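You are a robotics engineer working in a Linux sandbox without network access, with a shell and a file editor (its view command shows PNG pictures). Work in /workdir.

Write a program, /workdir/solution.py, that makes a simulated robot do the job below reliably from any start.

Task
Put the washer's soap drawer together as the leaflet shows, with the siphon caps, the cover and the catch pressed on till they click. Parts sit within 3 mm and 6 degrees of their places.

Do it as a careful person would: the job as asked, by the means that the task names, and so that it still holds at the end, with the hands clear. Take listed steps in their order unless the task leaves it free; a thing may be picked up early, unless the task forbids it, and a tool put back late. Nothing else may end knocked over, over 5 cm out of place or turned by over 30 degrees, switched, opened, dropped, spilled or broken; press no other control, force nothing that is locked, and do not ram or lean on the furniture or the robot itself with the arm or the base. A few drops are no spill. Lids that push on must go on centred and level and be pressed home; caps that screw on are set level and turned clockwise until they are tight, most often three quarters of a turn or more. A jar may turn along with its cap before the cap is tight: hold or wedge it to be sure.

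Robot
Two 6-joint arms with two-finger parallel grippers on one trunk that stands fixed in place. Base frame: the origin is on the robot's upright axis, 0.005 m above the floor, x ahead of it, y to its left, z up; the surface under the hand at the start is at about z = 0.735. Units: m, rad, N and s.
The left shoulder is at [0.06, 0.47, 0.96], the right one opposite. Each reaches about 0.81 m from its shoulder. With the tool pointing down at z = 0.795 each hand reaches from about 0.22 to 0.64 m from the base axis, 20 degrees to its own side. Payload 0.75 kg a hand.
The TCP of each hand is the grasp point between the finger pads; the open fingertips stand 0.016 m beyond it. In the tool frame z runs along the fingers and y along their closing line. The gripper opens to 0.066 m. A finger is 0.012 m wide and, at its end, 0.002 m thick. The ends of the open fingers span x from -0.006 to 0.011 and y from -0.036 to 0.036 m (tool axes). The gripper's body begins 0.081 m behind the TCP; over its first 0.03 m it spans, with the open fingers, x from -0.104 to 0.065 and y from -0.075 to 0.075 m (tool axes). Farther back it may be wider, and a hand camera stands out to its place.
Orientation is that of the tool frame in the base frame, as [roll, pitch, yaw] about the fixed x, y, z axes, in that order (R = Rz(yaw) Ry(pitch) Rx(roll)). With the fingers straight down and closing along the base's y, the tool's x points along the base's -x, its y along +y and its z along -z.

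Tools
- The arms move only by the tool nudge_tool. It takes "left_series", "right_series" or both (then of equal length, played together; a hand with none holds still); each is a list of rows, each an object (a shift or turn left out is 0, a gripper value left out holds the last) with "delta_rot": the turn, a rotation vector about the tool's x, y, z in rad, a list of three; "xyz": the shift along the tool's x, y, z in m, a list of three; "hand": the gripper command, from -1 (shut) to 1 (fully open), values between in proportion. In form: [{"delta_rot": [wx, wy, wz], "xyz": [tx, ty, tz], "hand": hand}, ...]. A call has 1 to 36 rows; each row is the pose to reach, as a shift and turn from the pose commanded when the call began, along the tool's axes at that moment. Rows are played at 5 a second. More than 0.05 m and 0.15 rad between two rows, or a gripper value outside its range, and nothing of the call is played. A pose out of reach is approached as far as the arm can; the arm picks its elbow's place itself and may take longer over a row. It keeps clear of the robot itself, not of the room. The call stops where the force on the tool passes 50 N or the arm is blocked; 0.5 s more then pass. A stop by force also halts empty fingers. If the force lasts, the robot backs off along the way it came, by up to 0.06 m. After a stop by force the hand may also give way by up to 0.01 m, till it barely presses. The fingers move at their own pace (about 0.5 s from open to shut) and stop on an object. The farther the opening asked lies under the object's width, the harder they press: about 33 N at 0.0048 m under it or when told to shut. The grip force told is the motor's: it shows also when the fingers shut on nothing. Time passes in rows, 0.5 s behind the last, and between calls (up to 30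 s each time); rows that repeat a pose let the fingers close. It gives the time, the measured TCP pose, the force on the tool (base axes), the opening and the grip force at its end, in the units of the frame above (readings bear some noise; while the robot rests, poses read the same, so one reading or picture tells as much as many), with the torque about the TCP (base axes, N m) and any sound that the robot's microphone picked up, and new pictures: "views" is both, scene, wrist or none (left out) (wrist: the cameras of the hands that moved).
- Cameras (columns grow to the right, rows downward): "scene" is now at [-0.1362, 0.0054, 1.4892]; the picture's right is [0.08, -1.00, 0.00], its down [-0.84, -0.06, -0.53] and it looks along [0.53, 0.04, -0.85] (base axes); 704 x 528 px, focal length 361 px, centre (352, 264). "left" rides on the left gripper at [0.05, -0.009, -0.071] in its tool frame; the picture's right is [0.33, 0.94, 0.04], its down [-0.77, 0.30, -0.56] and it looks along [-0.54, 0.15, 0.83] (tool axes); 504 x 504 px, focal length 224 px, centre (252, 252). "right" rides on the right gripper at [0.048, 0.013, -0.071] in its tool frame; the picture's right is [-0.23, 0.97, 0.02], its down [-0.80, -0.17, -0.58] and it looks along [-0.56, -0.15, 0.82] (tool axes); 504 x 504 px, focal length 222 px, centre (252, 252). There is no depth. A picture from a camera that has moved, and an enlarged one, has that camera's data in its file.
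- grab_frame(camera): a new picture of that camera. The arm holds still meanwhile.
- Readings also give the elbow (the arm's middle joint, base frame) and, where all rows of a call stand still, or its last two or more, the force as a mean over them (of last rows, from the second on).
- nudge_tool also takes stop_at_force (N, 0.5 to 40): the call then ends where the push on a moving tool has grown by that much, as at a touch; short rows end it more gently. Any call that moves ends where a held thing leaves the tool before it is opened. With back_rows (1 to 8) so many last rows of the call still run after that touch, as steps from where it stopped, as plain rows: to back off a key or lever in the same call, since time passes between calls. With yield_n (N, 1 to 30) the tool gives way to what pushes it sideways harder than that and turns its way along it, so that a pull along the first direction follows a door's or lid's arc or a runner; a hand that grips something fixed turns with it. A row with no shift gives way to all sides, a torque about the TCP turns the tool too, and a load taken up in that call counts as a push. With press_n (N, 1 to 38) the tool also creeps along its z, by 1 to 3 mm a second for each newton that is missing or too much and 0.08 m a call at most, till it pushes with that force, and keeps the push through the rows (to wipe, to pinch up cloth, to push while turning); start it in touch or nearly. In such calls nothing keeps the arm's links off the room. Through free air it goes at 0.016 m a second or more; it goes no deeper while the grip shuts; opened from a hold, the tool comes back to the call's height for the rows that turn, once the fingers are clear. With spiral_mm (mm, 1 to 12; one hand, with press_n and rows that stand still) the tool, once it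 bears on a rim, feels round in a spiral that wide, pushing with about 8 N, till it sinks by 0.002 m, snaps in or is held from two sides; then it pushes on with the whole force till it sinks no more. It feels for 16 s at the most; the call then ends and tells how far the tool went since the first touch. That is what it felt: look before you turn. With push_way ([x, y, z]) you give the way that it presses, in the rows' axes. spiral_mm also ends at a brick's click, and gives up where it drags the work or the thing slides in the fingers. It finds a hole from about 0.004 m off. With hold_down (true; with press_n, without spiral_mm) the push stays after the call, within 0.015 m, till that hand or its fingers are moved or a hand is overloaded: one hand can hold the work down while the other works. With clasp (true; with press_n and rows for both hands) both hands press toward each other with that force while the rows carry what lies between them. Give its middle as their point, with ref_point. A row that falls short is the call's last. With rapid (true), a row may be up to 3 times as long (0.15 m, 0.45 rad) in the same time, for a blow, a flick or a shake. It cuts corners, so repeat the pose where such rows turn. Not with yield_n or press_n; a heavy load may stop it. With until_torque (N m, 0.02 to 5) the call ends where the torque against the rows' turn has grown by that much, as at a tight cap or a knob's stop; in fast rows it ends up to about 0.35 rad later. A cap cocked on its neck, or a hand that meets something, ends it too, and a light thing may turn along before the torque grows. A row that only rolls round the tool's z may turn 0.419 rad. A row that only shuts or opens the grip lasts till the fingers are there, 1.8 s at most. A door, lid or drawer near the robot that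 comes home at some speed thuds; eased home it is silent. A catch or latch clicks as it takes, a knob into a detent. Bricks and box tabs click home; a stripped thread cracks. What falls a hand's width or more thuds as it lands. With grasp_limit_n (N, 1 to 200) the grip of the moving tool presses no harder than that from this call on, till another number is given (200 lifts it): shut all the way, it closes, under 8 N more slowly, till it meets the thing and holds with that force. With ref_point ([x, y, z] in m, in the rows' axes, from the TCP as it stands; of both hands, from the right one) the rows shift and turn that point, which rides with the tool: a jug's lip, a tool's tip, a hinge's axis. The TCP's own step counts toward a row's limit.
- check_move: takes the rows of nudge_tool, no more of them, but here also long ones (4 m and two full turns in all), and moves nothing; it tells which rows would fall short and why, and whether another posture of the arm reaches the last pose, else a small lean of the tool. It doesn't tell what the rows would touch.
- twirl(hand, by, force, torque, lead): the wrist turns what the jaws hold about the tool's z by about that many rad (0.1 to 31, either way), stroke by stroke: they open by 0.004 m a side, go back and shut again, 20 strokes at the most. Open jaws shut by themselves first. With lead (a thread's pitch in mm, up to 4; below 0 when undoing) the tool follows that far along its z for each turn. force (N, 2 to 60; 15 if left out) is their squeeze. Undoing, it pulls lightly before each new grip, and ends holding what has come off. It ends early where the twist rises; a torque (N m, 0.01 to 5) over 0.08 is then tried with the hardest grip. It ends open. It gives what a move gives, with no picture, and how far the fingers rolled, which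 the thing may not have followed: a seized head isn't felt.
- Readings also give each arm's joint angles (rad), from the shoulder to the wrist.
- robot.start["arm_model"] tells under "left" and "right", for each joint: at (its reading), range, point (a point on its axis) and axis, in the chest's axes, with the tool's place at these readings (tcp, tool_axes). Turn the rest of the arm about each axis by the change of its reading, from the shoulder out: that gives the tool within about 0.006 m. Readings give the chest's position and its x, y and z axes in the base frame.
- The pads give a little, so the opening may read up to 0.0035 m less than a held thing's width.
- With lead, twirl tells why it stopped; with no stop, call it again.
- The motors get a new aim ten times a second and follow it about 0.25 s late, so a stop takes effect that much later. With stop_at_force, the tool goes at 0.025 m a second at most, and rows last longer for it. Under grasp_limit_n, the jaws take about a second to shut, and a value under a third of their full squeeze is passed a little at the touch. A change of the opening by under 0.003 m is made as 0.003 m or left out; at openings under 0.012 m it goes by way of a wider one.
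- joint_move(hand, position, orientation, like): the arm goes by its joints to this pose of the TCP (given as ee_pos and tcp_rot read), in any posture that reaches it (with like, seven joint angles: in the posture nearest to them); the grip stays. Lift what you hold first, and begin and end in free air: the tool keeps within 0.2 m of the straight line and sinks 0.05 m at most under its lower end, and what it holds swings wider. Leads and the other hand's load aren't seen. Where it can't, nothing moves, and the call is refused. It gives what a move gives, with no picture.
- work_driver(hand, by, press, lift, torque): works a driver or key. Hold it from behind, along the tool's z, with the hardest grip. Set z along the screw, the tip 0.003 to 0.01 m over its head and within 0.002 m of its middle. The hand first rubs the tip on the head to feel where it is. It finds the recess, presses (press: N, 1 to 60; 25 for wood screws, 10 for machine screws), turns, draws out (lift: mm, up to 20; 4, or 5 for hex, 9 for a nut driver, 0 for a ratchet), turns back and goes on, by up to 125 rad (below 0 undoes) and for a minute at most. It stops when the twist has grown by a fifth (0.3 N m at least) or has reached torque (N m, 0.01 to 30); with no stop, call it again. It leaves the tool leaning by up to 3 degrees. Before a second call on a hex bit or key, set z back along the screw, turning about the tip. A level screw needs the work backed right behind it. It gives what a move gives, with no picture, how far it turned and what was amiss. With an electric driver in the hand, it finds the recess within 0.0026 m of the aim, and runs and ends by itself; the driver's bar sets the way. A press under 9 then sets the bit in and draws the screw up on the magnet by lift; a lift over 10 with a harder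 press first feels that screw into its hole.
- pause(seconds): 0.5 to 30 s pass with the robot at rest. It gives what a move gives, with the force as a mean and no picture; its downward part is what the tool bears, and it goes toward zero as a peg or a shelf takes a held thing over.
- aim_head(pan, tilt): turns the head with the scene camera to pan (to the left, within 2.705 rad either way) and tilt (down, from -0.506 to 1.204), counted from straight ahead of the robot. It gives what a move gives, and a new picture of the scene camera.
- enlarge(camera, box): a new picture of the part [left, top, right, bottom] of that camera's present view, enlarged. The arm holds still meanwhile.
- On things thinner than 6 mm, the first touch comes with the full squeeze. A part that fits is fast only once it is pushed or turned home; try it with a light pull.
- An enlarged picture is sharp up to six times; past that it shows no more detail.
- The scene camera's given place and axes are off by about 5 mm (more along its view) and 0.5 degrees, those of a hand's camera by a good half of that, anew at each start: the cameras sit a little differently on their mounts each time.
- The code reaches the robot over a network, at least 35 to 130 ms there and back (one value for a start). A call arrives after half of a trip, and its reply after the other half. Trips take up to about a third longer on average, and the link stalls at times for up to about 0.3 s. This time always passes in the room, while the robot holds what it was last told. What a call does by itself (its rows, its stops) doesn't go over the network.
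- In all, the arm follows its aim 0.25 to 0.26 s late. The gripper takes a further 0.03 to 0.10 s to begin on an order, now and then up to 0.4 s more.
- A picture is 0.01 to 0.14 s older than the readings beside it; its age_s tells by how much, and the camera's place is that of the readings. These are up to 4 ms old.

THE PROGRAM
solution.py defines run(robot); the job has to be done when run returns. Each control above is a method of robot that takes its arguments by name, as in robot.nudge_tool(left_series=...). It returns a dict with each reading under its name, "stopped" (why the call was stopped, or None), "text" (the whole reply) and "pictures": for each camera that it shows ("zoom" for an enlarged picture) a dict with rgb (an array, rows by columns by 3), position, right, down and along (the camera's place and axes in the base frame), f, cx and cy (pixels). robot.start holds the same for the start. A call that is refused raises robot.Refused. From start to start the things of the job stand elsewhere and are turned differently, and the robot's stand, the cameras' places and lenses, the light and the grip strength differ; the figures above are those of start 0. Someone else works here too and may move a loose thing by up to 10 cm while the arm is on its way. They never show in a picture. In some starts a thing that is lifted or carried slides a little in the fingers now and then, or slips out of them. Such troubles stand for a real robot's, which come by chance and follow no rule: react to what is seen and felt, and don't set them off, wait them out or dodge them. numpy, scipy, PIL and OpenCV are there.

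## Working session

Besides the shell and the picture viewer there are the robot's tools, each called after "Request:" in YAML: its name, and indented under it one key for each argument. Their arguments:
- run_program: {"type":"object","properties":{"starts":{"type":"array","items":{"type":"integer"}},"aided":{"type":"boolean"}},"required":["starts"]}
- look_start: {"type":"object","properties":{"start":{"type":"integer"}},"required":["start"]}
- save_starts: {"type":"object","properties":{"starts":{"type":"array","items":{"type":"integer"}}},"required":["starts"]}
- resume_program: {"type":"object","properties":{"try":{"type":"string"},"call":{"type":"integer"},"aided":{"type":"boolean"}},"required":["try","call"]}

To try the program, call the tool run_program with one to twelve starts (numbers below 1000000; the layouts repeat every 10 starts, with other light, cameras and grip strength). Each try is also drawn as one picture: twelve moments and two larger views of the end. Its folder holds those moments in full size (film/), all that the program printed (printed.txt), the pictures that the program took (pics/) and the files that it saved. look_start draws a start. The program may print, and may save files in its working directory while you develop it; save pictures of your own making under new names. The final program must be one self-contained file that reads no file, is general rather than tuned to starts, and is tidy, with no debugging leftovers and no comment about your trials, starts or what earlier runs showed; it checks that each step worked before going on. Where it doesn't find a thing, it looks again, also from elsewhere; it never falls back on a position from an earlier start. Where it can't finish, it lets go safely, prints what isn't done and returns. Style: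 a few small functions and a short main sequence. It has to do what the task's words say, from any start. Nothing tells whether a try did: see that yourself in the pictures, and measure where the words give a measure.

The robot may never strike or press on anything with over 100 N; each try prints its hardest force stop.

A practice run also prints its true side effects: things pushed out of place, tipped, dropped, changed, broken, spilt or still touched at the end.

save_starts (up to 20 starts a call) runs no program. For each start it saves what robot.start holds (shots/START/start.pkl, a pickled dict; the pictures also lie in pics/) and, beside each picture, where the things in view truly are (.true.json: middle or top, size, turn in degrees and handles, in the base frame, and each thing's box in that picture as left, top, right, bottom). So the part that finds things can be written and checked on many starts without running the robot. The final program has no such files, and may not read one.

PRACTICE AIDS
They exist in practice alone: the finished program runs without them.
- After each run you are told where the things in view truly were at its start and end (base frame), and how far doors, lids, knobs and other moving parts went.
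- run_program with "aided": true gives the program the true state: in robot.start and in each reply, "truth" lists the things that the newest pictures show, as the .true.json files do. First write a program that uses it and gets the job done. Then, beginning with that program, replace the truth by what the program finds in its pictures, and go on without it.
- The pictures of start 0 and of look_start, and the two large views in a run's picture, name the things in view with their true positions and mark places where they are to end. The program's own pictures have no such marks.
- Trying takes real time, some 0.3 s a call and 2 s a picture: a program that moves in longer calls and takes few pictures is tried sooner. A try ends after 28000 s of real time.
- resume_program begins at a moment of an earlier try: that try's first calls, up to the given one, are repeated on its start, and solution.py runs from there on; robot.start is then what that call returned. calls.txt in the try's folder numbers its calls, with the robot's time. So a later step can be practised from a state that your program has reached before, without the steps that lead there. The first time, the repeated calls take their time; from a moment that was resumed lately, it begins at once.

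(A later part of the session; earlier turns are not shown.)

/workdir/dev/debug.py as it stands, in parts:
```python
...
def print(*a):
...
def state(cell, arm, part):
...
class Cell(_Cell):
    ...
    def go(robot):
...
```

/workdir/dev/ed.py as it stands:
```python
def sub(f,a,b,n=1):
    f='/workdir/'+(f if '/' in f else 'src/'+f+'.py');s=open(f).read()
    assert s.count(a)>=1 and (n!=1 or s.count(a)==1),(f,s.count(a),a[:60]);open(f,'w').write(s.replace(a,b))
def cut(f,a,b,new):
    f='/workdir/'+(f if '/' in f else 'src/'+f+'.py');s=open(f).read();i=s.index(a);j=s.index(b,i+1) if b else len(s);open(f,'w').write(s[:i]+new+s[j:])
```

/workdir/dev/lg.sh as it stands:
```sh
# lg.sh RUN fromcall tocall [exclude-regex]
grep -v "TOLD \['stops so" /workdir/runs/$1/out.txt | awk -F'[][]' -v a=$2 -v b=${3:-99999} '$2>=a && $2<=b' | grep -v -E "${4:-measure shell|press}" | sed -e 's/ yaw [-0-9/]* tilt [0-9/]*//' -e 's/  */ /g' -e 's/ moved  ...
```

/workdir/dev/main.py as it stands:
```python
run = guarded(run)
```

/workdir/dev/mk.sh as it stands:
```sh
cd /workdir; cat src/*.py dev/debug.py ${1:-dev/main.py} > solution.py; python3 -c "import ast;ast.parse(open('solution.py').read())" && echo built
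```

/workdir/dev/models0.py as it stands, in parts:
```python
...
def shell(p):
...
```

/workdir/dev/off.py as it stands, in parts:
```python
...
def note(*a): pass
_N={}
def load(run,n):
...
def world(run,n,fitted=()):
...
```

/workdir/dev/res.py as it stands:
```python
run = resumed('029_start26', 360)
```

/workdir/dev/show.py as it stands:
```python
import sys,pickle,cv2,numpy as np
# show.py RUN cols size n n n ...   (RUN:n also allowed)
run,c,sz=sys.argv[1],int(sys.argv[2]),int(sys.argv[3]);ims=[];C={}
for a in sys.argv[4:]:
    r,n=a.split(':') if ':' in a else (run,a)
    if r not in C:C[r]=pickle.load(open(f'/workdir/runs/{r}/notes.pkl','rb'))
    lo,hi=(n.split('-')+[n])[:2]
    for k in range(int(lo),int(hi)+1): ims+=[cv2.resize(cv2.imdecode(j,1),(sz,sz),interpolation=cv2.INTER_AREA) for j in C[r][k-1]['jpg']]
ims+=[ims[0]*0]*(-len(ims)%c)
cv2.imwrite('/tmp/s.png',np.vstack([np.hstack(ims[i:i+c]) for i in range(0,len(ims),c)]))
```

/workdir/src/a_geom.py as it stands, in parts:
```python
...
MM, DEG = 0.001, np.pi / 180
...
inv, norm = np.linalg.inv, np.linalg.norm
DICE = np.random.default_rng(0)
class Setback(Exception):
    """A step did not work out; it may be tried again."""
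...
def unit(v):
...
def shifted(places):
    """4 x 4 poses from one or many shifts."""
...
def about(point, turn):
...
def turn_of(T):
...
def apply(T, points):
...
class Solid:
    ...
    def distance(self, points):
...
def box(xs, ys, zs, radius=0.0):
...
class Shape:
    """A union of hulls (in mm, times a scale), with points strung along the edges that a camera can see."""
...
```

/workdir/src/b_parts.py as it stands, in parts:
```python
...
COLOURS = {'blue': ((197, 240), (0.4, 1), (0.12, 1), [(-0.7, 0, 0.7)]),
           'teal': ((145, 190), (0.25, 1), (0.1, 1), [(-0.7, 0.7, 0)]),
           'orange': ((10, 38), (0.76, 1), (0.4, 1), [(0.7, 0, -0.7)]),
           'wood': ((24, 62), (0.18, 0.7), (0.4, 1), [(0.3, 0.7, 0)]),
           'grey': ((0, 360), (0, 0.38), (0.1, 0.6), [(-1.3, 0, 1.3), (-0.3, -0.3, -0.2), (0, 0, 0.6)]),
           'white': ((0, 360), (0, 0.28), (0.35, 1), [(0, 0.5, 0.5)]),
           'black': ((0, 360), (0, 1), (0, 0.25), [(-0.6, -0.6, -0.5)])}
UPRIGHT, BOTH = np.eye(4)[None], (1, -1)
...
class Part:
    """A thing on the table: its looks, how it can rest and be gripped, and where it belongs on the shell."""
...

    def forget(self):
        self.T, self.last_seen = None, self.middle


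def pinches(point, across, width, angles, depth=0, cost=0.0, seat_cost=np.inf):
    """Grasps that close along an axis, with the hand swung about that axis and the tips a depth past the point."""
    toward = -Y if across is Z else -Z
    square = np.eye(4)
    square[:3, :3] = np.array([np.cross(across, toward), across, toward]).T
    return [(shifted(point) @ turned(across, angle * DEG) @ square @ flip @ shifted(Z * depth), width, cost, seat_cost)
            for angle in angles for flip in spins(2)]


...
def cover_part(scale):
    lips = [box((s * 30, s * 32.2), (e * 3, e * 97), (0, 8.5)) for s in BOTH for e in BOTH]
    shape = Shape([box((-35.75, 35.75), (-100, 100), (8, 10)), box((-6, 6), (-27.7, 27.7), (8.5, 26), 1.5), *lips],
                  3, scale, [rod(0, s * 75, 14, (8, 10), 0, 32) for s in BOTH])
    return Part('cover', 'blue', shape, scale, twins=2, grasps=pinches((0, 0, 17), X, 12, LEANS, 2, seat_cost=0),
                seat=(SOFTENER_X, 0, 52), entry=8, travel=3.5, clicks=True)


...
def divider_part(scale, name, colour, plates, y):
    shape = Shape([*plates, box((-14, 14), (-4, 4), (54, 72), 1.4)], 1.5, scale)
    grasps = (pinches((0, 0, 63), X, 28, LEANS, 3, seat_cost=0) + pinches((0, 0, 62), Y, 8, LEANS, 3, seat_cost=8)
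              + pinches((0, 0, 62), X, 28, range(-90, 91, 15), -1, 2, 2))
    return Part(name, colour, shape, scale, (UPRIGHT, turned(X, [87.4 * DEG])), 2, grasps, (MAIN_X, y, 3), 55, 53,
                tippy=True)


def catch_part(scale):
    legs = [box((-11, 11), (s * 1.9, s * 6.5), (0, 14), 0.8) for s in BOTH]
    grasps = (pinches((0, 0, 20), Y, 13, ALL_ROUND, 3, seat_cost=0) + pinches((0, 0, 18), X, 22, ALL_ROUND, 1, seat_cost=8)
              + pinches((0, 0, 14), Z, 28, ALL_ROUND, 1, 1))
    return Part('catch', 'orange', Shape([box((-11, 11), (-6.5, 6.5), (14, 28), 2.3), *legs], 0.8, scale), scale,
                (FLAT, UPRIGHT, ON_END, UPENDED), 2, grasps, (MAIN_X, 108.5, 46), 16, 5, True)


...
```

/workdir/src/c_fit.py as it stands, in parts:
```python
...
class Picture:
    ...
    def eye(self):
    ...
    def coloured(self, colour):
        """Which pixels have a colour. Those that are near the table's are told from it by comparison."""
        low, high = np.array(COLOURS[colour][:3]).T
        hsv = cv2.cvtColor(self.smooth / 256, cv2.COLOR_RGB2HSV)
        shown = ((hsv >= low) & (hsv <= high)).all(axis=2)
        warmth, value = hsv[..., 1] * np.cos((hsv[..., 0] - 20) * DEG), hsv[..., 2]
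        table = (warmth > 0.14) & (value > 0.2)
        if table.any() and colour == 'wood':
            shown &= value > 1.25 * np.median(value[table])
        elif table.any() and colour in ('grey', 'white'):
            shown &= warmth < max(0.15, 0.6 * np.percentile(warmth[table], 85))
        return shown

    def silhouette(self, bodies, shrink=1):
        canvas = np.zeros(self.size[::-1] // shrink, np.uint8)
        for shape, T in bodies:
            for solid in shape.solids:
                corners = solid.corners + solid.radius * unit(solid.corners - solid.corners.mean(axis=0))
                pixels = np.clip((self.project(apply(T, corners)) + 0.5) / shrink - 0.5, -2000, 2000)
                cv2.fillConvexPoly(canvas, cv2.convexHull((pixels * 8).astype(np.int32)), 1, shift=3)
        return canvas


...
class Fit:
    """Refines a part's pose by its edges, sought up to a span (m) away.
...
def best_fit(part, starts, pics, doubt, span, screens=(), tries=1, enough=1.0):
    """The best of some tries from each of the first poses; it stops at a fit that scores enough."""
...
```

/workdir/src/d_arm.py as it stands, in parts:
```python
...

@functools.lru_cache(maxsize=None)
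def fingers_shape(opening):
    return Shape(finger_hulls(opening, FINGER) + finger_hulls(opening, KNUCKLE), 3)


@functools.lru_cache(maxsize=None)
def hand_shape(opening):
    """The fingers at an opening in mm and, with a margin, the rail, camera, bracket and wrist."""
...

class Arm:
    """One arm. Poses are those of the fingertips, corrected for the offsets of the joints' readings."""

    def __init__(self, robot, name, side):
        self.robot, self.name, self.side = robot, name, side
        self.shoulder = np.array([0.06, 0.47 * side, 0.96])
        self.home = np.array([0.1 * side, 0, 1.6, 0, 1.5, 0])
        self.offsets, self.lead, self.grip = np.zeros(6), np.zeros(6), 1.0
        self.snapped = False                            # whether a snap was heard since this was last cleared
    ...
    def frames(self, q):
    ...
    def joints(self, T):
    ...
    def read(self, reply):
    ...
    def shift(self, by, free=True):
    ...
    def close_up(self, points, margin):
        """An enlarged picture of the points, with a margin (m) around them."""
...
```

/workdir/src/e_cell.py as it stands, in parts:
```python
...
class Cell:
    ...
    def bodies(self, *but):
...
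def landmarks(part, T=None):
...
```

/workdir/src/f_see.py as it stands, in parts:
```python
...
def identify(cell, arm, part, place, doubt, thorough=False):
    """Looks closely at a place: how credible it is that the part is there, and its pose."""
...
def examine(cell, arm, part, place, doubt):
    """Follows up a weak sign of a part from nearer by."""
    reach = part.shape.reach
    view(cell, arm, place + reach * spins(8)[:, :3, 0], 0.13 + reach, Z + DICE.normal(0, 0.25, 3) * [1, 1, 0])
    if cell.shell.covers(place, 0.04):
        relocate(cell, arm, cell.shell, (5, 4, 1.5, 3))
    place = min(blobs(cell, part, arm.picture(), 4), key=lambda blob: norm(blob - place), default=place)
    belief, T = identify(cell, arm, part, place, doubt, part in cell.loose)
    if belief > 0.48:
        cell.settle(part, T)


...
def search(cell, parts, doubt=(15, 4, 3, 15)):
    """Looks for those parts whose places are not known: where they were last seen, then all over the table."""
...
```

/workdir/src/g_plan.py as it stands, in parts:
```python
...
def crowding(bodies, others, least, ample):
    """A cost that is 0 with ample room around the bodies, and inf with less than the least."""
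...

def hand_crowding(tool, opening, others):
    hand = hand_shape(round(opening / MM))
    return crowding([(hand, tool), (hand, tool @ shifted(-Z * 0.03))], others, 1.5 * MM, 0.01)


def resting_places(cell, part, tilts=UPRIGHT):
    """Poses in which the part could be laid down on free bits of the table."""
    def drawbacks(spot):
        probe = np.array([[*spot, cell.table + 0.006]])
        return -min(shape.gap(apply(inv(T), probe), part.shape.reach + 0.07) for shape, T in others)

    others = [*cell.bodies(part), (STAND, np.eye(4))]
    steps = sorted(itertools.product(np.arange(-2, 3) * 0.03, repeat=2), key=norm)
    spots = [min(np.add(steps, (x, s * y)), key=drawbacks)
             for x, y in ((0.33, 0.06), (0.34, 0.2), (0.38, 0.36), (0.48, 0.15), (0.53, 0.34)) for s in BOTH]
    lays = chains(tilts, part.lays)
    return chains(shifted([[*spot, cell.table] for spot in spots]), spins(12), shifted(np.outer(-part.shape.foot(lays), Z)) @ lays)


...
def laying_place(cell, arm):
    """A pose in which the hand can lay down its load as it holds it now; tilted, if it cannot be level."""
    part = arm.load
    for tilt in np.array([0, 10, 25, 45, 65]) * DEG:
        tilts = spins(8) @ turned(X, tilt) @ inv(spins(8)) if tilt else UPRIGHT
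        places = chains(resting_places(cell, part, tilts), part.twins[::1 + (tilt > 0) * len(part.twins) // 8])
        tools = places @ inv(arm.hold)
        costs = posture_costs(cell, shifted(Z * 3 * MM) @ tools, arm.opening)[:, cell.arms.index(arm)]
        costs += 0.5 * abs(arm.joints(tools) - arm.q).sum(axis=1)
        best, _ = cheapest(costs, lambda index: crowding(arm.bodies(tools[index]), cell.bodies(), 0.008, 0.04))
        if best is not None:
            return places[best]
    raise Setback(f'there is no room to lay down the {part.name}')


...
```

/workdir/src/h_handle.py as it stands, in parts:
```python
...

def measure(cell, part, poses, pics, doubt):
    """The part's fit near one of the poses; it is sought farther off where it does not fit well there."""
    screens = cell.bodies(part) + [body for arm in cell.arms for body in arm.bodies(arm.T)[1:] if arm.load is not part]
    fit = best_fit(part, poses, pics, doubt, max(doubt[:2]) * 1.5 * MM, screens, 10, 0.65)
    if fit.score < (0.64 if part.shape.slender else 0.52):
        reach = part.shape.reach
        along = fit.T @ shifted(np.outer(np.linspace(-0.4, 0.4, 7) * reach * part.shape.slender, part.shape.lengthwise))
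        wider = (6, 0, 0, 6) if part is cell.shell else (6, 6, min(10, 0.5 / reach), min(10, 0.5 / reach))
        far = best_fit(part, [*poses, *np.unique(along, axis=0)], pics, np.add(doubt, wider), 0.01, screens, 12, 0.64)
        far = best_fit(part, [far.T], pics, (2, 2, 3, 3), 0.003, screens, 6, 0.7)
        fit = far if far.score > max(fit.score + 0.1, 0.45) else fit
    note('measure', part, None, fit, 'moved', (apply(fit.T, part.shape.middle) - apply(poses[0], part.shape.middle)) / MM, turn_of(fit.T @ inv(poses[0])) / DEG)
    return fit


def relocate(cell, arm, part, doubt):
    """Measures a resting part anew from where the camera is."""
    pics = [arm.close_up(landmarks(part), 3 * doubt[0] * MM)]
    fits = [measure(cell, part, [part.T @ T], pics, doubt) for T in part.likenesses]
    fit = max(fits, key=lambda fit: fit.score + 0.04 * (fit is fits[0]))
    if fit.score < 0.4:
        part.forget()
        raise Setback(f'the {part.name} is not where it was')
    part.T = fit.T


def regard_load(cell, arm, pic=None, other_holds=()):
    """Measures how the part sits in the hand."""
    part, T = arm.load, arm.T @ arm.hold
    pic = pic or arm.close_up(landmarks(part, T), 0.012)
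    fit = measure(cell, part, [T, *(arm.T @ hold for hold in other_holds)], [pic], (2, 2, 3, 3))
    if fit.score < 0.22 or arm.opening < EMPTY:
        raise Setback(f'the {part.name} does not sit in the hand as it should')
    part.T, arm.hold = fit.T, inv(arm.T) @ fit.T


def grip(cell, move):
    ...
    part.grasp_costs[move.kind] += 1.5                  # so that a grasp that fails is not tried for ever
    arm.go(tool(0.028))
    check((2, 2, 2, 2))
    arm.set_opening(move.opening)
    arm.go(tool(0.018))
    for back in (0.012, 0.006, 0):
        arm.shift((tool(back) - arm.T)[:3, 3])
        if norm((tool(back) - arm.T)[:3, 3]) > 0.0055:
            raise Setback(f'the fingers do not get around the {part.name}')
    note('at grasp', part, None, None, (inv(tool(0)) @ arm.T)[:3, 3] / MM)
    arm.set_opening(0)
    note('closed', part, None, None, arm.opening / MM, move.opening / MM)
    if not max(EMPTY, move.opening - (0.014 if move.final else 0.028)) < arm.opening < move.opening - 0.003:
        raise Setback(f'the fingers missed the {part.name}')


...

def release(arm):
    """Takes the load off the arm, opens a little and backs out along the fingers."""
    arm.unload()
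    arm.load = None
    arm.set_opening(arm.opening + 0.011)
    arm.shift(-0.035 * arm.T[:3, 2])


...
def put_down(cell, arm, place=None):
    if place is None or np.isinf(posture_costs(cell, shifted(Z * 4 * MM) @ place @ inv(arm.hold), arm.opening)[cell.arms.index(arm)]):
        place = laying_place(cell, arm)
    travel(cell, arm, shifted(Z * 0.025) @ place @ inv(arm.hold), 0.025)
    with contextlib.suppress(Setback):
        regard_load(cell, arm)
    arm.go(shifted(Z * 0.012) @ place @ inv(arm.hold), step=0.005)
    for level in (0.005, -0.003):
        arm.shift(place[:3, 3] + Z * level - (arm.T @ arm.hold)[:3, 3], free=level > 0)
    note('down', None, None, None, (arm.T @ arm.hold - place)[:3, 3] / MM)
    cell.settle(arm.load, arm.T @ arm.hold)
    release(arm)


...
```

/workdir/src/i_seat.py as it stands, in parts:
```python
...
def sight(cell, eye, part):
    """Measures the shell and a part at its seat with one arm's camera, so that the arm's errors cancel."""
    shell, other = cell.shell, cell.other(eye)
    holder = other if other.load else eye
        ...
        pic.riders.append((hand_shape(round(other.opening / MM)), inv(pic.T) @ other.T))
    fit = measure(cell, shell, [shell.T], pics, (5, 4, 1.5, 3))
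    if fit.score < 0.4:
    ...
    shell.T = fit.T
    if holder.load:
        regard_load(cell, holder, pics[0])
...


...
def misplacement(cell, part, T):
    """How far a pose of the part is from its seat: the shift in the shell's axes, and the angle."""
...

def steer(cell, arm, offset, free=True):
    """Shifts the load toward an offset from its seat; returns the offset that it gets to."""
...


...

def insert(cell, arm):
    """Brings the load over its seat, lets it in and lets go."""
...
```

View /tmp/s.png

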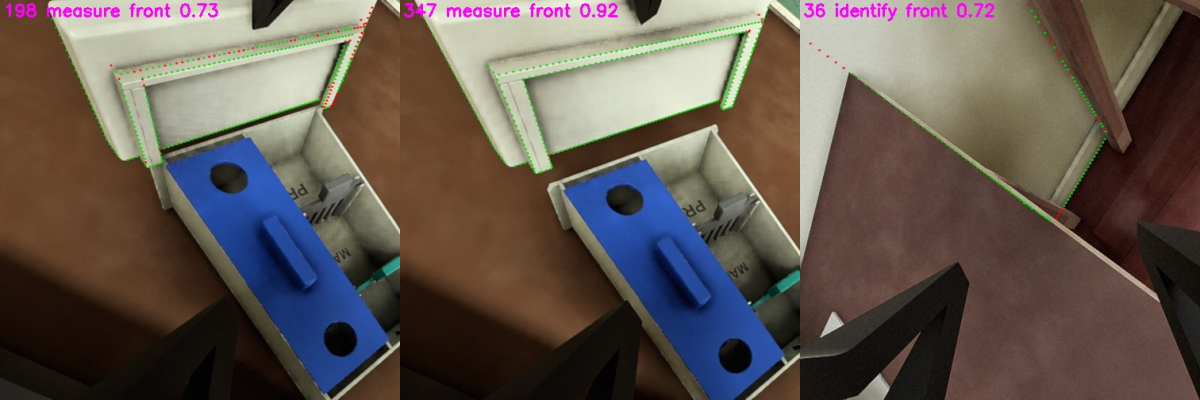

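```bash
cd /workdir && grep -c "sight catch" runs/02[89]*/out.txt runs/031*/out.txt | awk -F: '$2>15'; W=120 sh dev/lg.sh 031_start49 470 612 "measure|steer" | awk '!/press/ || NR%3==0' | awk 'NR<6 || NR>16 || NR%3==0'
```

```text
runs/029_start35/out.txt:45
runs/031_start45/out.txt:19
runs/031_start49/out.txt:25
[476] down [1.71 1.68 3.61]
[479] STEP catch
[479] station 2.12 2.17
[479] plan catch right 0.495 4 [(25, 0, 0.2, 0, [0.47, -0.28]), (25, 0, 0.3, 0, [0.22, -0.11])]
[489] at grasp catch [-0.86 0.11 -0.25]
[490] closed catch 12.4 22.5
[502] sight catch right [0.4 -0.8 25.8 -0. 0. 0.1] [-2.1 -5.6 0.6] TRUE [0.7 -3. 21.7]
[512] sight catch right [1.8 -0.1 20.6 -0.4 -0.7 0.4] [-0.7 -5.4 8.7] TRUE [3.7 -2. 15.7]
[521] sight catch right [1.9 0.1 20.7 -0.2 -0.5 -0.5] [4. 6.3 1.4] TRUE [4.6 -2.5 15.7]
[527] sight catch right [1.9 -0.1 21.7 3.5 -0.3 -1.3] [2.9 5.3 0.8] TRUE [1.6 -1.4 15.7]
[530] sight catch right [1.9 0.1 21.6 3.8 -0.2 -1.8] [3.8 6.2 0.8] TRUE [3.5 -1.9 15.7]
[532] sight catch right [1.9 0.1 21.7 3.8 -0.2 -1.9] [3.8 6.2 0.8] TRUE [3.5 -1.9 15.7]
[535] sight catch right [-2.1 2.3 46.8 0.5 0.4 -1.5] [0.9 0.1 -3.9] TRUE [-0.4 -0.7 41.7]
[538] sight catch right [1.1 -1.7 37.7 1.9 -0. -0.4] [0.4 0.4 2.5] TRUE [2.5 -3.8 28.7]
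[541] sight catch right [-0.5 -0.8 22.3 2.6 0.2 0.] [0.3 1.5 2.6] TRUE [0.5 -2.7 16.7]
[546] sight catch right [1. 0.1 8.5 3.4 -0.3 3.1] [-0.9 1.4 2.7] TRUE [1.5 -1.8 4.7]
[549] STEP catch
[553] sight catch right [0.5 0.4 4.8 2.7 -4.4 -0.1] [0.2 0.8 2.6] TRUE [-0.4 -0.7 -0.3]
[559] TOLD ['heard: snap'] None
[564] sight catch right [0.6 0.3 3. 2.4 -3.3 -0.1] [1. 1.5 -2.] TRUE [-0.5 -1.7 -1.3]
[568] sight catch right [-0.4 -0.4 2.7 1.4 -0.4 0.] [0.7 1.1 -4.] TRUE [-0.5 -1.7 -1.3]
[568] Setback: the catch has not gone home.
[568] STEP catch
[572] sight catch right [-0.4 -3. -0. -6.3 0.6 -0.1] [0. -0.4 2.] TRUE [-0.5 -1.7 -1.3]
[579] press 14 [0.65 2.04 1.25] [0.6 -0.7 21.5]
[585] sight catch right [-0. -3. -0.1 -6.2 -0.3 0.2] [0.4 -0.5 -3.2] TRUE [-0.5 -1.7 -1.3]
[589] sight catch right [-0.8 -1. 2.5 0.1 0. 0.1] [2.3 3.8 -1.8] TRUE [-0.5 -1.7 -1.3]
[589] Setback: the catch has not gone home.
[589] STEP catch
[593] sight catch right [-0.5 -0.3 1.7 -0.4 0.2 -0.6] [-1. -2.4 1.5] TRUE [-0.5 -1.7 -1.3]
[600] press 14 [0.35 0.58 -1.45] [-0.8 0.7 20.2]
[607] sight catch right [-0.5 -0.3 1.6 -0.4 0.3 -0.5] [0.5 1.2 -3.8] TRUE [-0.5 -1.7 -1.3]
[607] STEP front
[607] station 1.64 4.33
[607] plan front left 7.23 45 [(4, 1, 0.7, 15, [0.62, 0.3]), (4, 1, 0.3, 14, [0.33, 0.12]), (3, 0, 1.4, 29, [0.33, 0.12]
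```

```bash
cd /workdir && cat > dev/bias.py <<'E'
import re,glob,sys,collections,numpy as np
np.set_printoptions(precision=1,suppress=True,linewidth=200)
for pat in sys.argv[2:]:
  for f in sorted(glob.glob(f'/workdir/runs/{pat}*/out.txt')):
    t=open(f).read(); sc=re.search(r'calibrated.*?\] \[ *([\d.]+)',t)[1]
    r=[(np.array(m[1].split(),float)[:3],np.array(m[2].split(),float)) for m in re.finditer(r'\] sight '+sys.argv[1]+r' \w+ \[(.*?)\].*TRUE \[(.*?)\]',t)]
    if not r: continue
    r=np.array(r); e=r[:,0]-(r[:,1]-r[-1,1])
    print(f[15:17],f[-10:-8],sc,len(r),np.median(e[:4],axis=0),e[-1])
E
python3 dev/bias.py catch 028 029 031
```

```text
28 20 0.96 10 [ 0.1 -0.2  0.8] [-0.6 -0.2  1.6]
28 22 1.08 6 [0.5 0.  0.6] [0.  0.1 1.3]
28 23 1.06 7 [-0.6  1.2  0.8] [0.1 0.2 1.2]
28 24 1.02 6 [-0.1  0.5  3.5] [-0.2 -0.   0.9]
29 21 1.05 6 [ 1.4  0.8 -0.5] [-0.2  0.1  1.9]
29 27 1.05 6 [1.2 0.6 1.1] [-0.1  0.   1.3]
29 28 1.06 6 [-0.4 -0.1  1.4] [0.2 0.1 1.5]
29 29 1.04 13 [1.8 0.6 0.1] [0.3 0.  1. ]
29 30 0.96 6 [-0.4  0.1  0.7] [-0.3 -0.1  1.2]
29 35 0.93 45 [-0.3 -1.1  1.4] [-0.   0.2  1.3]
29 36 0.97 6 [-0.3 -0.2  1.4] [-0.3 -0.2  1.2]
31 40 0.96 12 [1.1 0.3 0.7] [-0.6 -0.2  1.5]
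31 41 1.05 12 [-0.9 -1.5  0.8] [-0.3  0.2  1.4]
31 42 1.09 9 [ 0.1 -0.3  1.1] [-0.1  0.2  0.9]
31 44 1.02 6 [0.  0.6 1.5] [-0.3  0.1  1. ]
31 45 0.93 19 [ 0.3 -0.3  1.7] [ 0.6 -0.1  1.6]
31 46 0.97 8 [0.7 0.7 0.7] [0.3 0.  1. ]
31 47 1.05 6 [1.5 0.2 1.5] [-0.2  0.   0.6]
31 49 1.04 25 [-0.6  0.2  2.8] [-0.5 -0.3  1.6]
```

```bash
cd /workdir && grep -h "measure catch" runs/031_start49/out.txt | sed -n '12p;13p;$p' | cut -c1-40; grep -h "measure catch" runs/031_start4[15]/out.txt | tail -1 | cut -c1-40;  python3 - <<'E'
import json,glob
for s in (0,1,2,3):
  for f in glob.glob(f'/workdir/shots/{s}/pics/*scene.true.json')[:1]:
    t=json.load(open(f)); t=t['things'] if isinstance(t,dict) else t
    print([(x['name'][-5:],x['size']) for x in t if 'catch' in x['name'] or 'shell' in x['name']])
E
n=$(grep -h "measure catch" runs/031_start49/out.txt | sed -n '13p' | sed 's/.*#\([0-9]*\) .*/\1/'); m=$(grep -h "measure catch" runs/031_start45/out.txt | tail -1 | sed 's/.*#\([0-9]*\) .*/\1/');k=$(grep -h "measure catch" runs/031_start41/out.txt | tail -5 | head -1| sed 's/.*#\([0-9]*\) .*/\1/'); python3 dev/show.py 031_start49 3 450 $n 031_start45:$m 031_start41:$k
```

```text
[492] #147 measure catch 0.71/116 err[3 
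[494] #148 measure catch 0.52/106 err[1 
[607] #198 measure catch 0.70/120 err[2 
[543] #180 measure catch 0.78/102 err[-2
[('shell', [0.159, 0.213, 0.059]), ('catch', [0.021, 0.012, 0.027])]
[('shell', [0.174, 0.234, 0.065]), ('catch', [0.023, 0.014, 0.029])]
[('shell', [0.179, 0.24, 0.067]), ('catch', [0.024, 0.014, 0.03])]
[('shell', [0.176, 0.237, 0.066]), ('catch', [0.023, 0.014, 0.03])]
```

View /tmp/s.png

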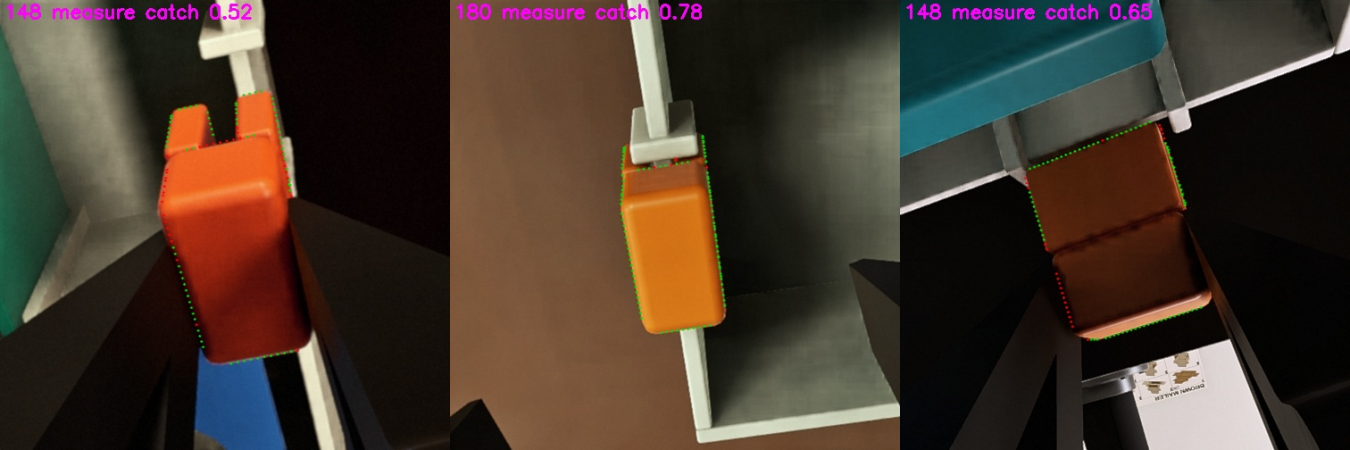

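```bash
cd /workdir && cat > /tmp/t.py <<'E'
exec(open('/workdir/dev/off.py').read())
D=[]
for run in [r[5:] for r in sorted(glob.glob('runs/031_*')+glob.glob('runs/029_*'))]:
    load(run,1); ns=[i+1 for i,d in enumerate(_N[run]) if d['part']=='catch' and d['what']=='measure' and d['score']>.5]
    if len(ns)<6: continue
    for k,n in enumerate([ns[-1],ns[0],ns[2],ns[-4]]):
        cell,P,d,pics=world(run,n); D.append((k,d['scale'],d['T'],pics,cell.bodies(P['catch']),cell.shell.T@P['catch'].seat))
    _N.clear()
def model(s,r,rl,g,h,w): return Part('catch','orange',Shape([box((-11,11),(-w,w),(h,28),r),*[box((-11,11),(e*g,e*w),(0,h),rl) for e in BOTH]],.8,s),s)
for v in [(2.3,.8,1.9,14,6.5),(1.9,.8,1.9,14,6.5),(1.5,.8,1.9,14,6.5),(1.1,.8,1.9,14,6.5),(1.9,.5,1.9,14,6.5),(1.9,.8,1.9,14,6.65),(1.9,.8,1.9,14,6.4),(1.9,.8,1.7,14,6.5),(1.9,.8,2.1,14,6.5)]:
    R=[]
    for k,s,T,pics,scr,seat in D:
        f=best_fit(model(s,*v),[T],pics,(2,3,3,3),.002,scr,3); f=Fit(model(s,*v),f.T,pics,(2,3,3,3),.001,scr); R.append((k,f.score,(inv(seat)@f.T)[2,3]/MM))
    R=np.array(R); print(v,[round(R[R[:,0]==k,1].mean(),3) for k in range(4)],np.percentile(R[R[:,0]==0,2],[10,50,90]))
E
time python3 /tmp/t.py 2>&1 | sed 's/np.float64//g'
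```

```text
(2.3, 0.8, 1.9, 14, 6.5) [(0.775), (0.792), (0.683), (0.604)] [0.97 1.33 1.64]
(1.9, 0.8, 1.9, 14, 6.5) [(0.772), (0.796), (0.683), (0.603)] [-0.21  0.16  0.75]
(1.5, 0.8, 1.9, 14, 6.5) [(0.732), (0.782), (0.636), (0.589)] [-1.47 -0.66 -0.04]
(1.1, 0.8, 1.9, 14, 6.5) [(0.671), (0.741), (0.601), (0.567)] [-2.97 -1.39 -0.57]
(1.9, 0.5, 1.9, 14, 6.5) [(0.783), (0.793), (0.689), (0.6)] [-0.16  0.15  0.77]
(1.9, 0.8, 1.9, 14, 6.65) [(0.739), (0.787), (0.665), (0.6)] [-1.48 -1.11 -0.16]
(1.9, 0.8, 1.9, 14, 6.4) [(0.72), (0.803), (0.693), (0.589)] [0.33 0.85 2.66]
(1.9, 0.8, 1.7, 14, 6.5) [(0.774), (0.779), (0.687), (0.557)] [-0.21  0.16  0.75]
(1.9, 0.8, 2.1, 14, 6.5) [(0.774), (0.802), (0.679), (0.607)] [-0.22  0.13  0.75]
real	0m48.466s
user	0m47.869s
sys	0m0.686s
```

```bash
cd /workdir && cp -r src /tmp/src_c5 && python3 - <<'E'
exec(open('dev/ed.py').read())
sub('b_parts',"'teal': ((145, 190), (0.25, 1)","'teal': ((130, 193), (0.25, 1)")
sub('b_parts',"'orange': ((10, 38), (0.76, 1), (0.4, 1)","'orange': ((7, 42), (0.6, 1), (0.3, 1)")
sub('b_parts',"'white': ((0, 360), (0, 0.28), (0.35, 1)","'white': ((0, 360), (0, 0.32), (0.32, 1)")
sub('b_parts',"(s * 1.9, s * 6.5), (0, 14), 0.8)","(s * 2, s * 6.5), (0, 14), 0.65)")
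sub('b_parts',"(14, 28), 2.3)","(14, 28), 1.95)")
sub('b_parts',"(8.5, 26), 1.5)","(8.2, 26), 1.8)")
sub('b_parts',"(54, 72), 1.4)","(54, 72), 1.2)")
cut('c_fit',"        warmth, value = hsv","    def silhouette","""        hue, saturation, value = hsv.transpose(2, 0, 1)
        warmth, glow = saturation * np.cos((hue - 20) * DEG), saturation * value
        table = (warmth > 0.14) & (value > 0.2)
        if table.any() and colour == 'wood':
            shown &= value > 1.25 * np.median(value[table])
        elif table.any() and colour == 'orange':
            shown &= saturation > min(0.78, np.median(saturation[table]) + 0.07)
            shown &= glow > min(0.42, 1.5 * np.median(glow[table]))
        elif table.any() and colour in ('grey', 'white'):
            shown &= warmth < max(0.15, 0.6 * np.percentile(warmth[table], 85))
        return shown

""")
cut('h_handle',"def measure(","def regard_load",'''def measure(cell, part, poses, pics, doubt):
    """The part's fit near one of the poses; it is sought farther off where it does not fit well there."""
    def rival(starts, spread, tries):
        far = best_fit(part, starts, pics, np.add(doubt, spread), 0.01, screens, tries, 0.64)
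        far = best_fit(part, [far.T], pics, (2, 2, 3, 3), 0.003, screens, 6, 0.75)
        return far if far.score > max(fit.score + 0.07, 0.45) else fit

    screens = cell.bodies(part) + [body for arm in cell.arms for body in arm.bodies(arm.T)[1:] if arm.load is not part]
    shape, tilt = part.shape, min(10, 0.5 / part.shape.reach)
    fit = best_fit(part, poses, pics, doubt, max(doubt[:2]) * 1.5 * MM, screens, 8, 0.7 if part is cell.shell else 0.82)
    if fit.score < 0.55:
        fit = rival(poses, (6, 0, 0, 6) if part is cell.shell else (6, 6, tilt, tilt), 12)
    if fit.score < 0.76 and (shape.slender or part is cell.shell):  # long edges also match when it has slid along them
        steps = np.linspace(-0.8, 0.8, 15) * shape.reach
        fit = rival(fit.T @ shifted(np.outer(steps, shape.lengthwise)), (6, 0, 0, 0), 1)
    note('measure', part, None, fit, 'moved', (apply(fit.T, part.shape.middle) - apply(poses[0], part.shape.middle)) / MM, turn_of(fit.T @ inv(poses[0])) / DEG)
    return fit


def relocate(cell, arm, part, doubt, pics=None):
    """Measures a resting part anew from where the camera is; tells how far it is from where it was."""
    pics, before = pics or [arm.close_up(landmarks(part), 3 * doubt[0] * MM)], part.middle
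    fits = [measure(cell, part, [part.T @ T], pics, doubt) for T in part.likenesses]
    fit = max(fits, key=lambda fit: fit.score + 0.04 * (fit is fits[0]))
    if fit.score < (0.56 if part is cell.shell else 0.42):
        part.forget()
        raise Setback(f'the {part.name} is not where it was')
    part.T = fit.T
    return norm(part.middle - before)


''')
E
cat > dev/movetest.py <<'E'
# false acceptance when the prior is off by 20..100 mm
exec(open('/workdir/dev/off.py').read())
import time
rng=np.random.default_rng(int(sys.argv[1])); R=collections.defaultdict(list)
for run in sys.argv[2:]:
    load(run,1); txt=open(f'runs/{run}/out.txt').read()
    ns=[int(x) for m in re.finditer(r'#(\d+) measure.*\n.*#(\d+) measure.*\n.*at grasp',txt) for x in m.groups()]+[int(m[1]) for m in re.finditer(r'#(\d+) measure shell.*\n.*\n.*sight',txt)][::12]
    for n in ns:
      for along in (0,1):
        cell,P,d,pics=world(run,n); p=P[d['part']]
        if along and p.shape.reach<.04: continue
        a=rng.uniform(0,7); v=unit((d['T'][:3,:3]@p.shape.lengthwise*rng.choice([-1,1])+rng.normal(0,.06,3))*[1,1,0]) if along else np.array([np.cos(a),np.sin(a),0])
        T=shifted(v*rng.uniform(.02,.1))@d['T']; t=time.time()
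        f=measure(cell,p,[T],pics,(6,4,3,6)); e=norm(apply(f.T,p.shape.middle)-apply(d['T'],p.shape.middle))/MM
        R[p.name[-5:]].append((f.score,e,time.time()-t,d['score']))
    _N.clear()
for k,v in R.items(): v=np.array(v); print(k,len(v),'found',(v[:,1]<8).sum(),'false',np.sort(v[v[:,1]>=8,0])[::-1][:6],'true',np.sort(v[:,3])[:3],'time',v[:,2].mean().round(1))
E
python3 dev/movetest.py 1 031_start41 031_start44 031_start46 > /tmp/a.txt & python3 dev/movetest.py 2 031_start45 031_start47 029_start30; wait; cat /tmp/a.txt
```

```text
shell 56 found 31 false [0.77 0.68 0.56 0.55 0.46 0.28] true [0.77 0.77 0.77] time 4.4
r cap 12 found 1 false [0.14 0.13 0.   0.   0.   0.  ] true [0.79 0.79 0.79] time 0.5
t cap 8 found 0 false [0.1  0.09 0.   0.   0.   0.  ] true [0.8  0.81 0.82] time 0.6
cover 12 found 7 false [0.2  0.14 0.1  0.07 0.07] true [0.86 0.86 0.88] time 0.6
comb 12 found 0 false [0.56 0.55 0.33 0.29 0.29 0.25] true [0.57 0.57 0.6 ] time 0.8
gate 12 found 0 false [0.48 0.35 0.34 0.3  0.23 0.22] true [0.59 0.59 0.62] time 0.4
catch 18 found 1 false [0.56 0.09 0.04 0.   0.   0.  ] true [0.62 0.66 0.68] time 0.3
front 20 found 12 false [0.58 0.42 0.37 0.31 0.   0.  ] true [0.4  0.4  0.54] time 0.6
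shell 40 found 24 false [0.76 0.71 0.54 0.39 0.38 0.38] true [0.78 0.78 0.8 ] time 4.4
r cap 12 found 3 false [0.14 0.   0.   0.   0.   0.  ] true [0.8  0.81 0.82] time 0.5
t cap 10 found 0 false [0.06 0.   0.   0.   0.   0.  ] true [0.75 0.77 0.81] time 0.5
cover 12 found 6 false [0.34 0.08 0.08 0.06 0.06 0.04] true [0.85 0.85 0.86] time 0.7
comb 12 found 0 false [0.63 0.6  0.46 0.25 0.24 0.22] true [0.65 0.65 0.68] time 0.8
gate 12 found 0 false [0.48 0.48 0.33 0.23 0.22 0.19] true [0.53 0.53 0.81] time 0.4
catch 12 found 1 false [0.34 0.   0.   0.   0.   0.  ] true [0.67 0.69 0.69] time 0.3
front 16 found 5 false [0.75 0.63 0.57 0.55 0.5  0.5 ] true [0.55 0.55 0.58] time 0.7
```

```bash
cd /workdir && python3 - <<'E'
exec(open('dev/ed.py').read())
sub('h_handle',"def measure(cell, part, poses, pics, doubt):","def measure(cell, part, poses, pics, doubt, sure=0.8):")
sub('h_handle',"screens, 8, 0.7 if part is cell.shell else 0.82)","screens, 8, sure)")
sub('h_handle',"if fit.score < 0.76 and (shape","if fit.score < sure and (shape")
sub('h_handle',"np.linspace(-0.8, 0.8, 15)","np.linspace(-0.8, 0.8, 19)")
sub('h_handle',"def relocate(cell, arm, part, doubt, pics=None):","def relocate(cell, arm, part, doubt, pics=None, sure=0.8):")
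sub('h_handle',"[part.T @ T], pics, doubt) for T","[part.T @ T], pics, doubt, sure) for T")
# a part that is lost raises through one helper
cut('b_parts',"    def forget(self):","def pinches",'''    def forget(self):
        self.T, self.last_seen = None, self.middle

    def lost(self, why):
        """Forgets the part's place, so that it is sought anew; returns the setback to raise."""
        self.forget()
        return Setback(f'the {self.name} {why}')


''')
sub('h_handle',"""        part.forget()
        raise Setback(f'the {part.name} is not where it was')""","        raise part.lost('is not where it was')")
sub('h_handle',"raise Setback(f'the fingers do not get around the {part.name}')","raise part.lost('does not let the fingers get around it')")
sub('h_handle',"raise Setback(f'the fingers missed the {part.name}')","raise part.lost('is not between the fingers')")
sub('g_plan',"""        part.forget()
        raise Setback(f'no hand gets at the {part.name}')""","        raise part.lost('lies where no hand gets at it')")
sub('h_handle',"""    release(arm)
    relocate(cell, arm, shell, (6, 4, 3, 4))""","""    release(arm)
    if norm((shell.T - move.place)[:2, 3]) > 0.02:
        raise shell.lost('has not slid along')
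    relocate(cell, arm, shell, (6, 4, 3, 4))""")
sub('h_handle',"""    arm.go(shifted(Z * 0.012) @ place @ inv(arm.hold), step=0.005)
    for level in (0.005, -0.003):
        arm.shift(place[:3, 3] + Z * level - (arm.T @ arm.hold)[:3, 3], free=level > 0)
""","""    with contextlib.suppress(Setback):                  # a stop on the way down means that it has landed
        arm.go(shifted(Z * 0.012) @ place @ inv(arm.hold), step=0.005)
        for level in (0.005, -0.003):
            if arm.force[2] < 15:
                arm.shift(place[:3, 3] + Z * level - (arm.T @ arm.hold)[:3, 3], free=level > 0)
""")
sub('d_arm',"class Arm:",'''@functools.lru_cache(maxsize=None)
def bite_shape(opening):
    """The room between the fingertips."""
    return Shape([box((-2, 2), (-opening / 2 - 0.1, opening / 2 + 0.1), (-12, -2))], 1.5)


class Arm:''')
cut('g_plan',"def hand_crowding","def resting_places",'''def hand_crowding(tool, opening, others):
    hand, bite = hand_shape(round(opening / MM)), bite_shape(round(opening / MM))
    return crowding([(hand, tool), (hand, tool @ shifted(-Z * 0.03)), (bite, tool)], others, 1.5 * MM, 0.01)


''')
sub('g_plan',"""        costs += 0.5 * abs(arm.joints(tools) - arm.q).sum(axis=1)
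""","""        costs += 0.5 * abs(arm.joints(tools) - arm.q).sum(axis=1)
        if cell.shell.T is None:                        # keep clear of wherever it may have got to
            costs[norm(places[:, :3, 3] - cell.shell.last_seen, axis=1) < 0.25 + part.shape.reach] = np.inf
""")
cut('i_seat',"    fit = measure(cell, shell, [shell.T], pics, (5, 4, 1.5, 3))","    if holder.load:","""    if relocate(cell, eye, shell, (5, 4, 1.5, 3), pics, 0.7) > 0.025:
        raise Setback('the shell has moved')
""")
# any pose is only considered for parts that were seen before, or when the first search has failed
sub('f_see',"identify(cell, arm, part, place, doubt, part in cell.loose)","identify(cell, arm, part, place, doubt, part in cell.loose and part.last_seen is not None)")
cut('i_seat',"def steer(","def insert(",'''def steer(cell, arm, offset, free=True, wiggle=0.0):
    """Shifts the load toward an offset from its seat, wiggling it by an angle; returns the offset that it gets to."""
    place = apply(cell.shell.T @ arm.load.seat, offset)
    goal = shifted(place - (arm.target @ arm.hold)[:3, 3]) @ arm.target
    turns = np.array([0, 1, 1, -1, -1, 0.5, 0.5, -0.4, -0.4, 0] if wiggle else [0]) * wiggle
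    arm.go(*(about(place, Z * turn) @ goal for turn in turns), step=0.008, free=free)
    note('steer', None, None, None, offset / MM, *state(cell, arm, arm.load)[:2])
    return misplacement(cell, arm.load, arm.T @ arm.hold)[0]


def perched(cell, eye, part):
    """The offset and angle of a load that sticks. On the rim its height is known, which tells its distance."""
    sight(cell, eye, part)
    offset, angle = misplacement(cell, part, part.T)
    ray = apply(inv(cell.shell.T @ part.seat), (eye.T @ eye.mount)[:3, 3]) - offset
    return offset - ray / ray[2] * np.clip(offset[2] - part.entry, 0, 0.005), angle


def feel_in(cell, arm, eye):
    """Lowers the load with a light push, rubbing it about wherever it sticks; tells whether it has gone in."""
    part, aside, wiggle, rubs = arm.load, np.zeros(3), 0, 0
    soft = (inv(cell.shell.T) @ arm.frames(arm.q)[0])[:3, 1]  # the way in which the arm yields most
    height = steer(cell, arm, Z * (part.entry + 0.003))[2]
    while not arm.snapped and height > part.entry - part.travel:
        depth = 0.005 if height > part.entry - 0.008 else min(0.01, height + 0.004)
        before, height = height, steer(cell, arm, aside * [1, 1, 0] + Z * (height - depth), False, wiggle)[2]
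        if height < before - 1.5 * MM:
            aside, wiggle, rubs = aside * 0.7, 0, max(0, rubs - 1)
            continue
        offset, angle = perched(cell, eye, part)
        push = np.sign(DICE.normal(0, 0.5 * MM, 3) - offset) * [1, 1, 0]
        aside += 0.7 * MM * push + 1.5 * MM * soft * (soft @ push)
        wiggle = DICE.choice(BOTH) * min(2 * DEG, 0.003 / part.shape.reach)
        height, rubs = misplacement(cell, part, part.T)[0][2], rubs + 1
        if rubs > 12 or angle > 4 * DEG:
            break
    sight(cell, eye, part)
    return arm.snapped or misplacement(cell, part, part.T)[0][2] < part.entry - part.travel + MM


''')
E
echo "run = resumed('031_start45', 543)" > dev/res.py; sh dev/mk.sh dev/res.py; grep STEP runs/029_start35/out.txt | tail -5;  grep -c "sight cover" runs/02[89]*/out.txt runs/031*/out.txt | awk -F: '$2>15'
```

```text
built
[493] STEP catch
[643] STEP catch
[676] STEP catch
[691] STEP front
[767] STEP front
runs/028_start21/out.txt:58
runs/028_start27/out.txt:17
runs/031_start44/out.txt:16
```

Request:
resume_program:
  try: "031_start45"
  call: 543
  aided: true

```text
start 45: the program ran to its end; ended at 955 s after 59 calls; force stops 0; side effects: none; picture: runs/032_start45/film.png
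truly, at the start (base frame, m): soap drawer shell middle [0.5, -0.073, 0.772], turned 68.0 degrees; liquid gate middle [0.338, -0.315, 0.786], turned -85.0 degrees; powder comb middle [0.413, -0.303, 0.786], turned 96.0 degrees; drawer front middle [0.528, 0.296, 0.782], turned 83.0 degrees; siphon cap middle [0.595, -0.258, 0.754], turned 12.0 degrees; siphon cap middle [0.592, -0.414, 0.754], turned -38.0 degrees; softener cover middle [0.565, 0.095, 0.756], turned -108.0 degrees; drawer catch middle [0.633, -0.168, 0.75], turned 170.0 degrees; slotted board middle [0.389, -0.343, 0.756], turned -84.0 degrees
truly, at the end (base frame, m): soap drawer shell middle [0.338, 0.025, 0.772], turned 154.0 degrees; liquid gate middle [0.346, -0.031, 0.781], turned -26.0 degrees; powder comb middle [0.379, 0.038, 0.781], turned 154.0 degrees; drawer front middle [0.386, 0.124, 0.782], turned 154.0 degrees; siphon cap middle [0.327, 0.086, 0.771], turned -83.0 degrees; softener cover middle [0.305, 0.043, 0.805], turned 154.0 degrees; drawer catch middle [0.322, -0.078, 0.8], turned 154.0 degrees; slotted board middle [0.39, -0.343, 0.756], turned -84.0 degrees
The soap drawer is assembled.
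```

```bash
cd /workdir && sh dev/mk.sh && du -sh runs && df -h /workdir | tail -1
```

```text
built
5.9G	runs
/dev/vda        252G  7.4G   74G  10% /
```

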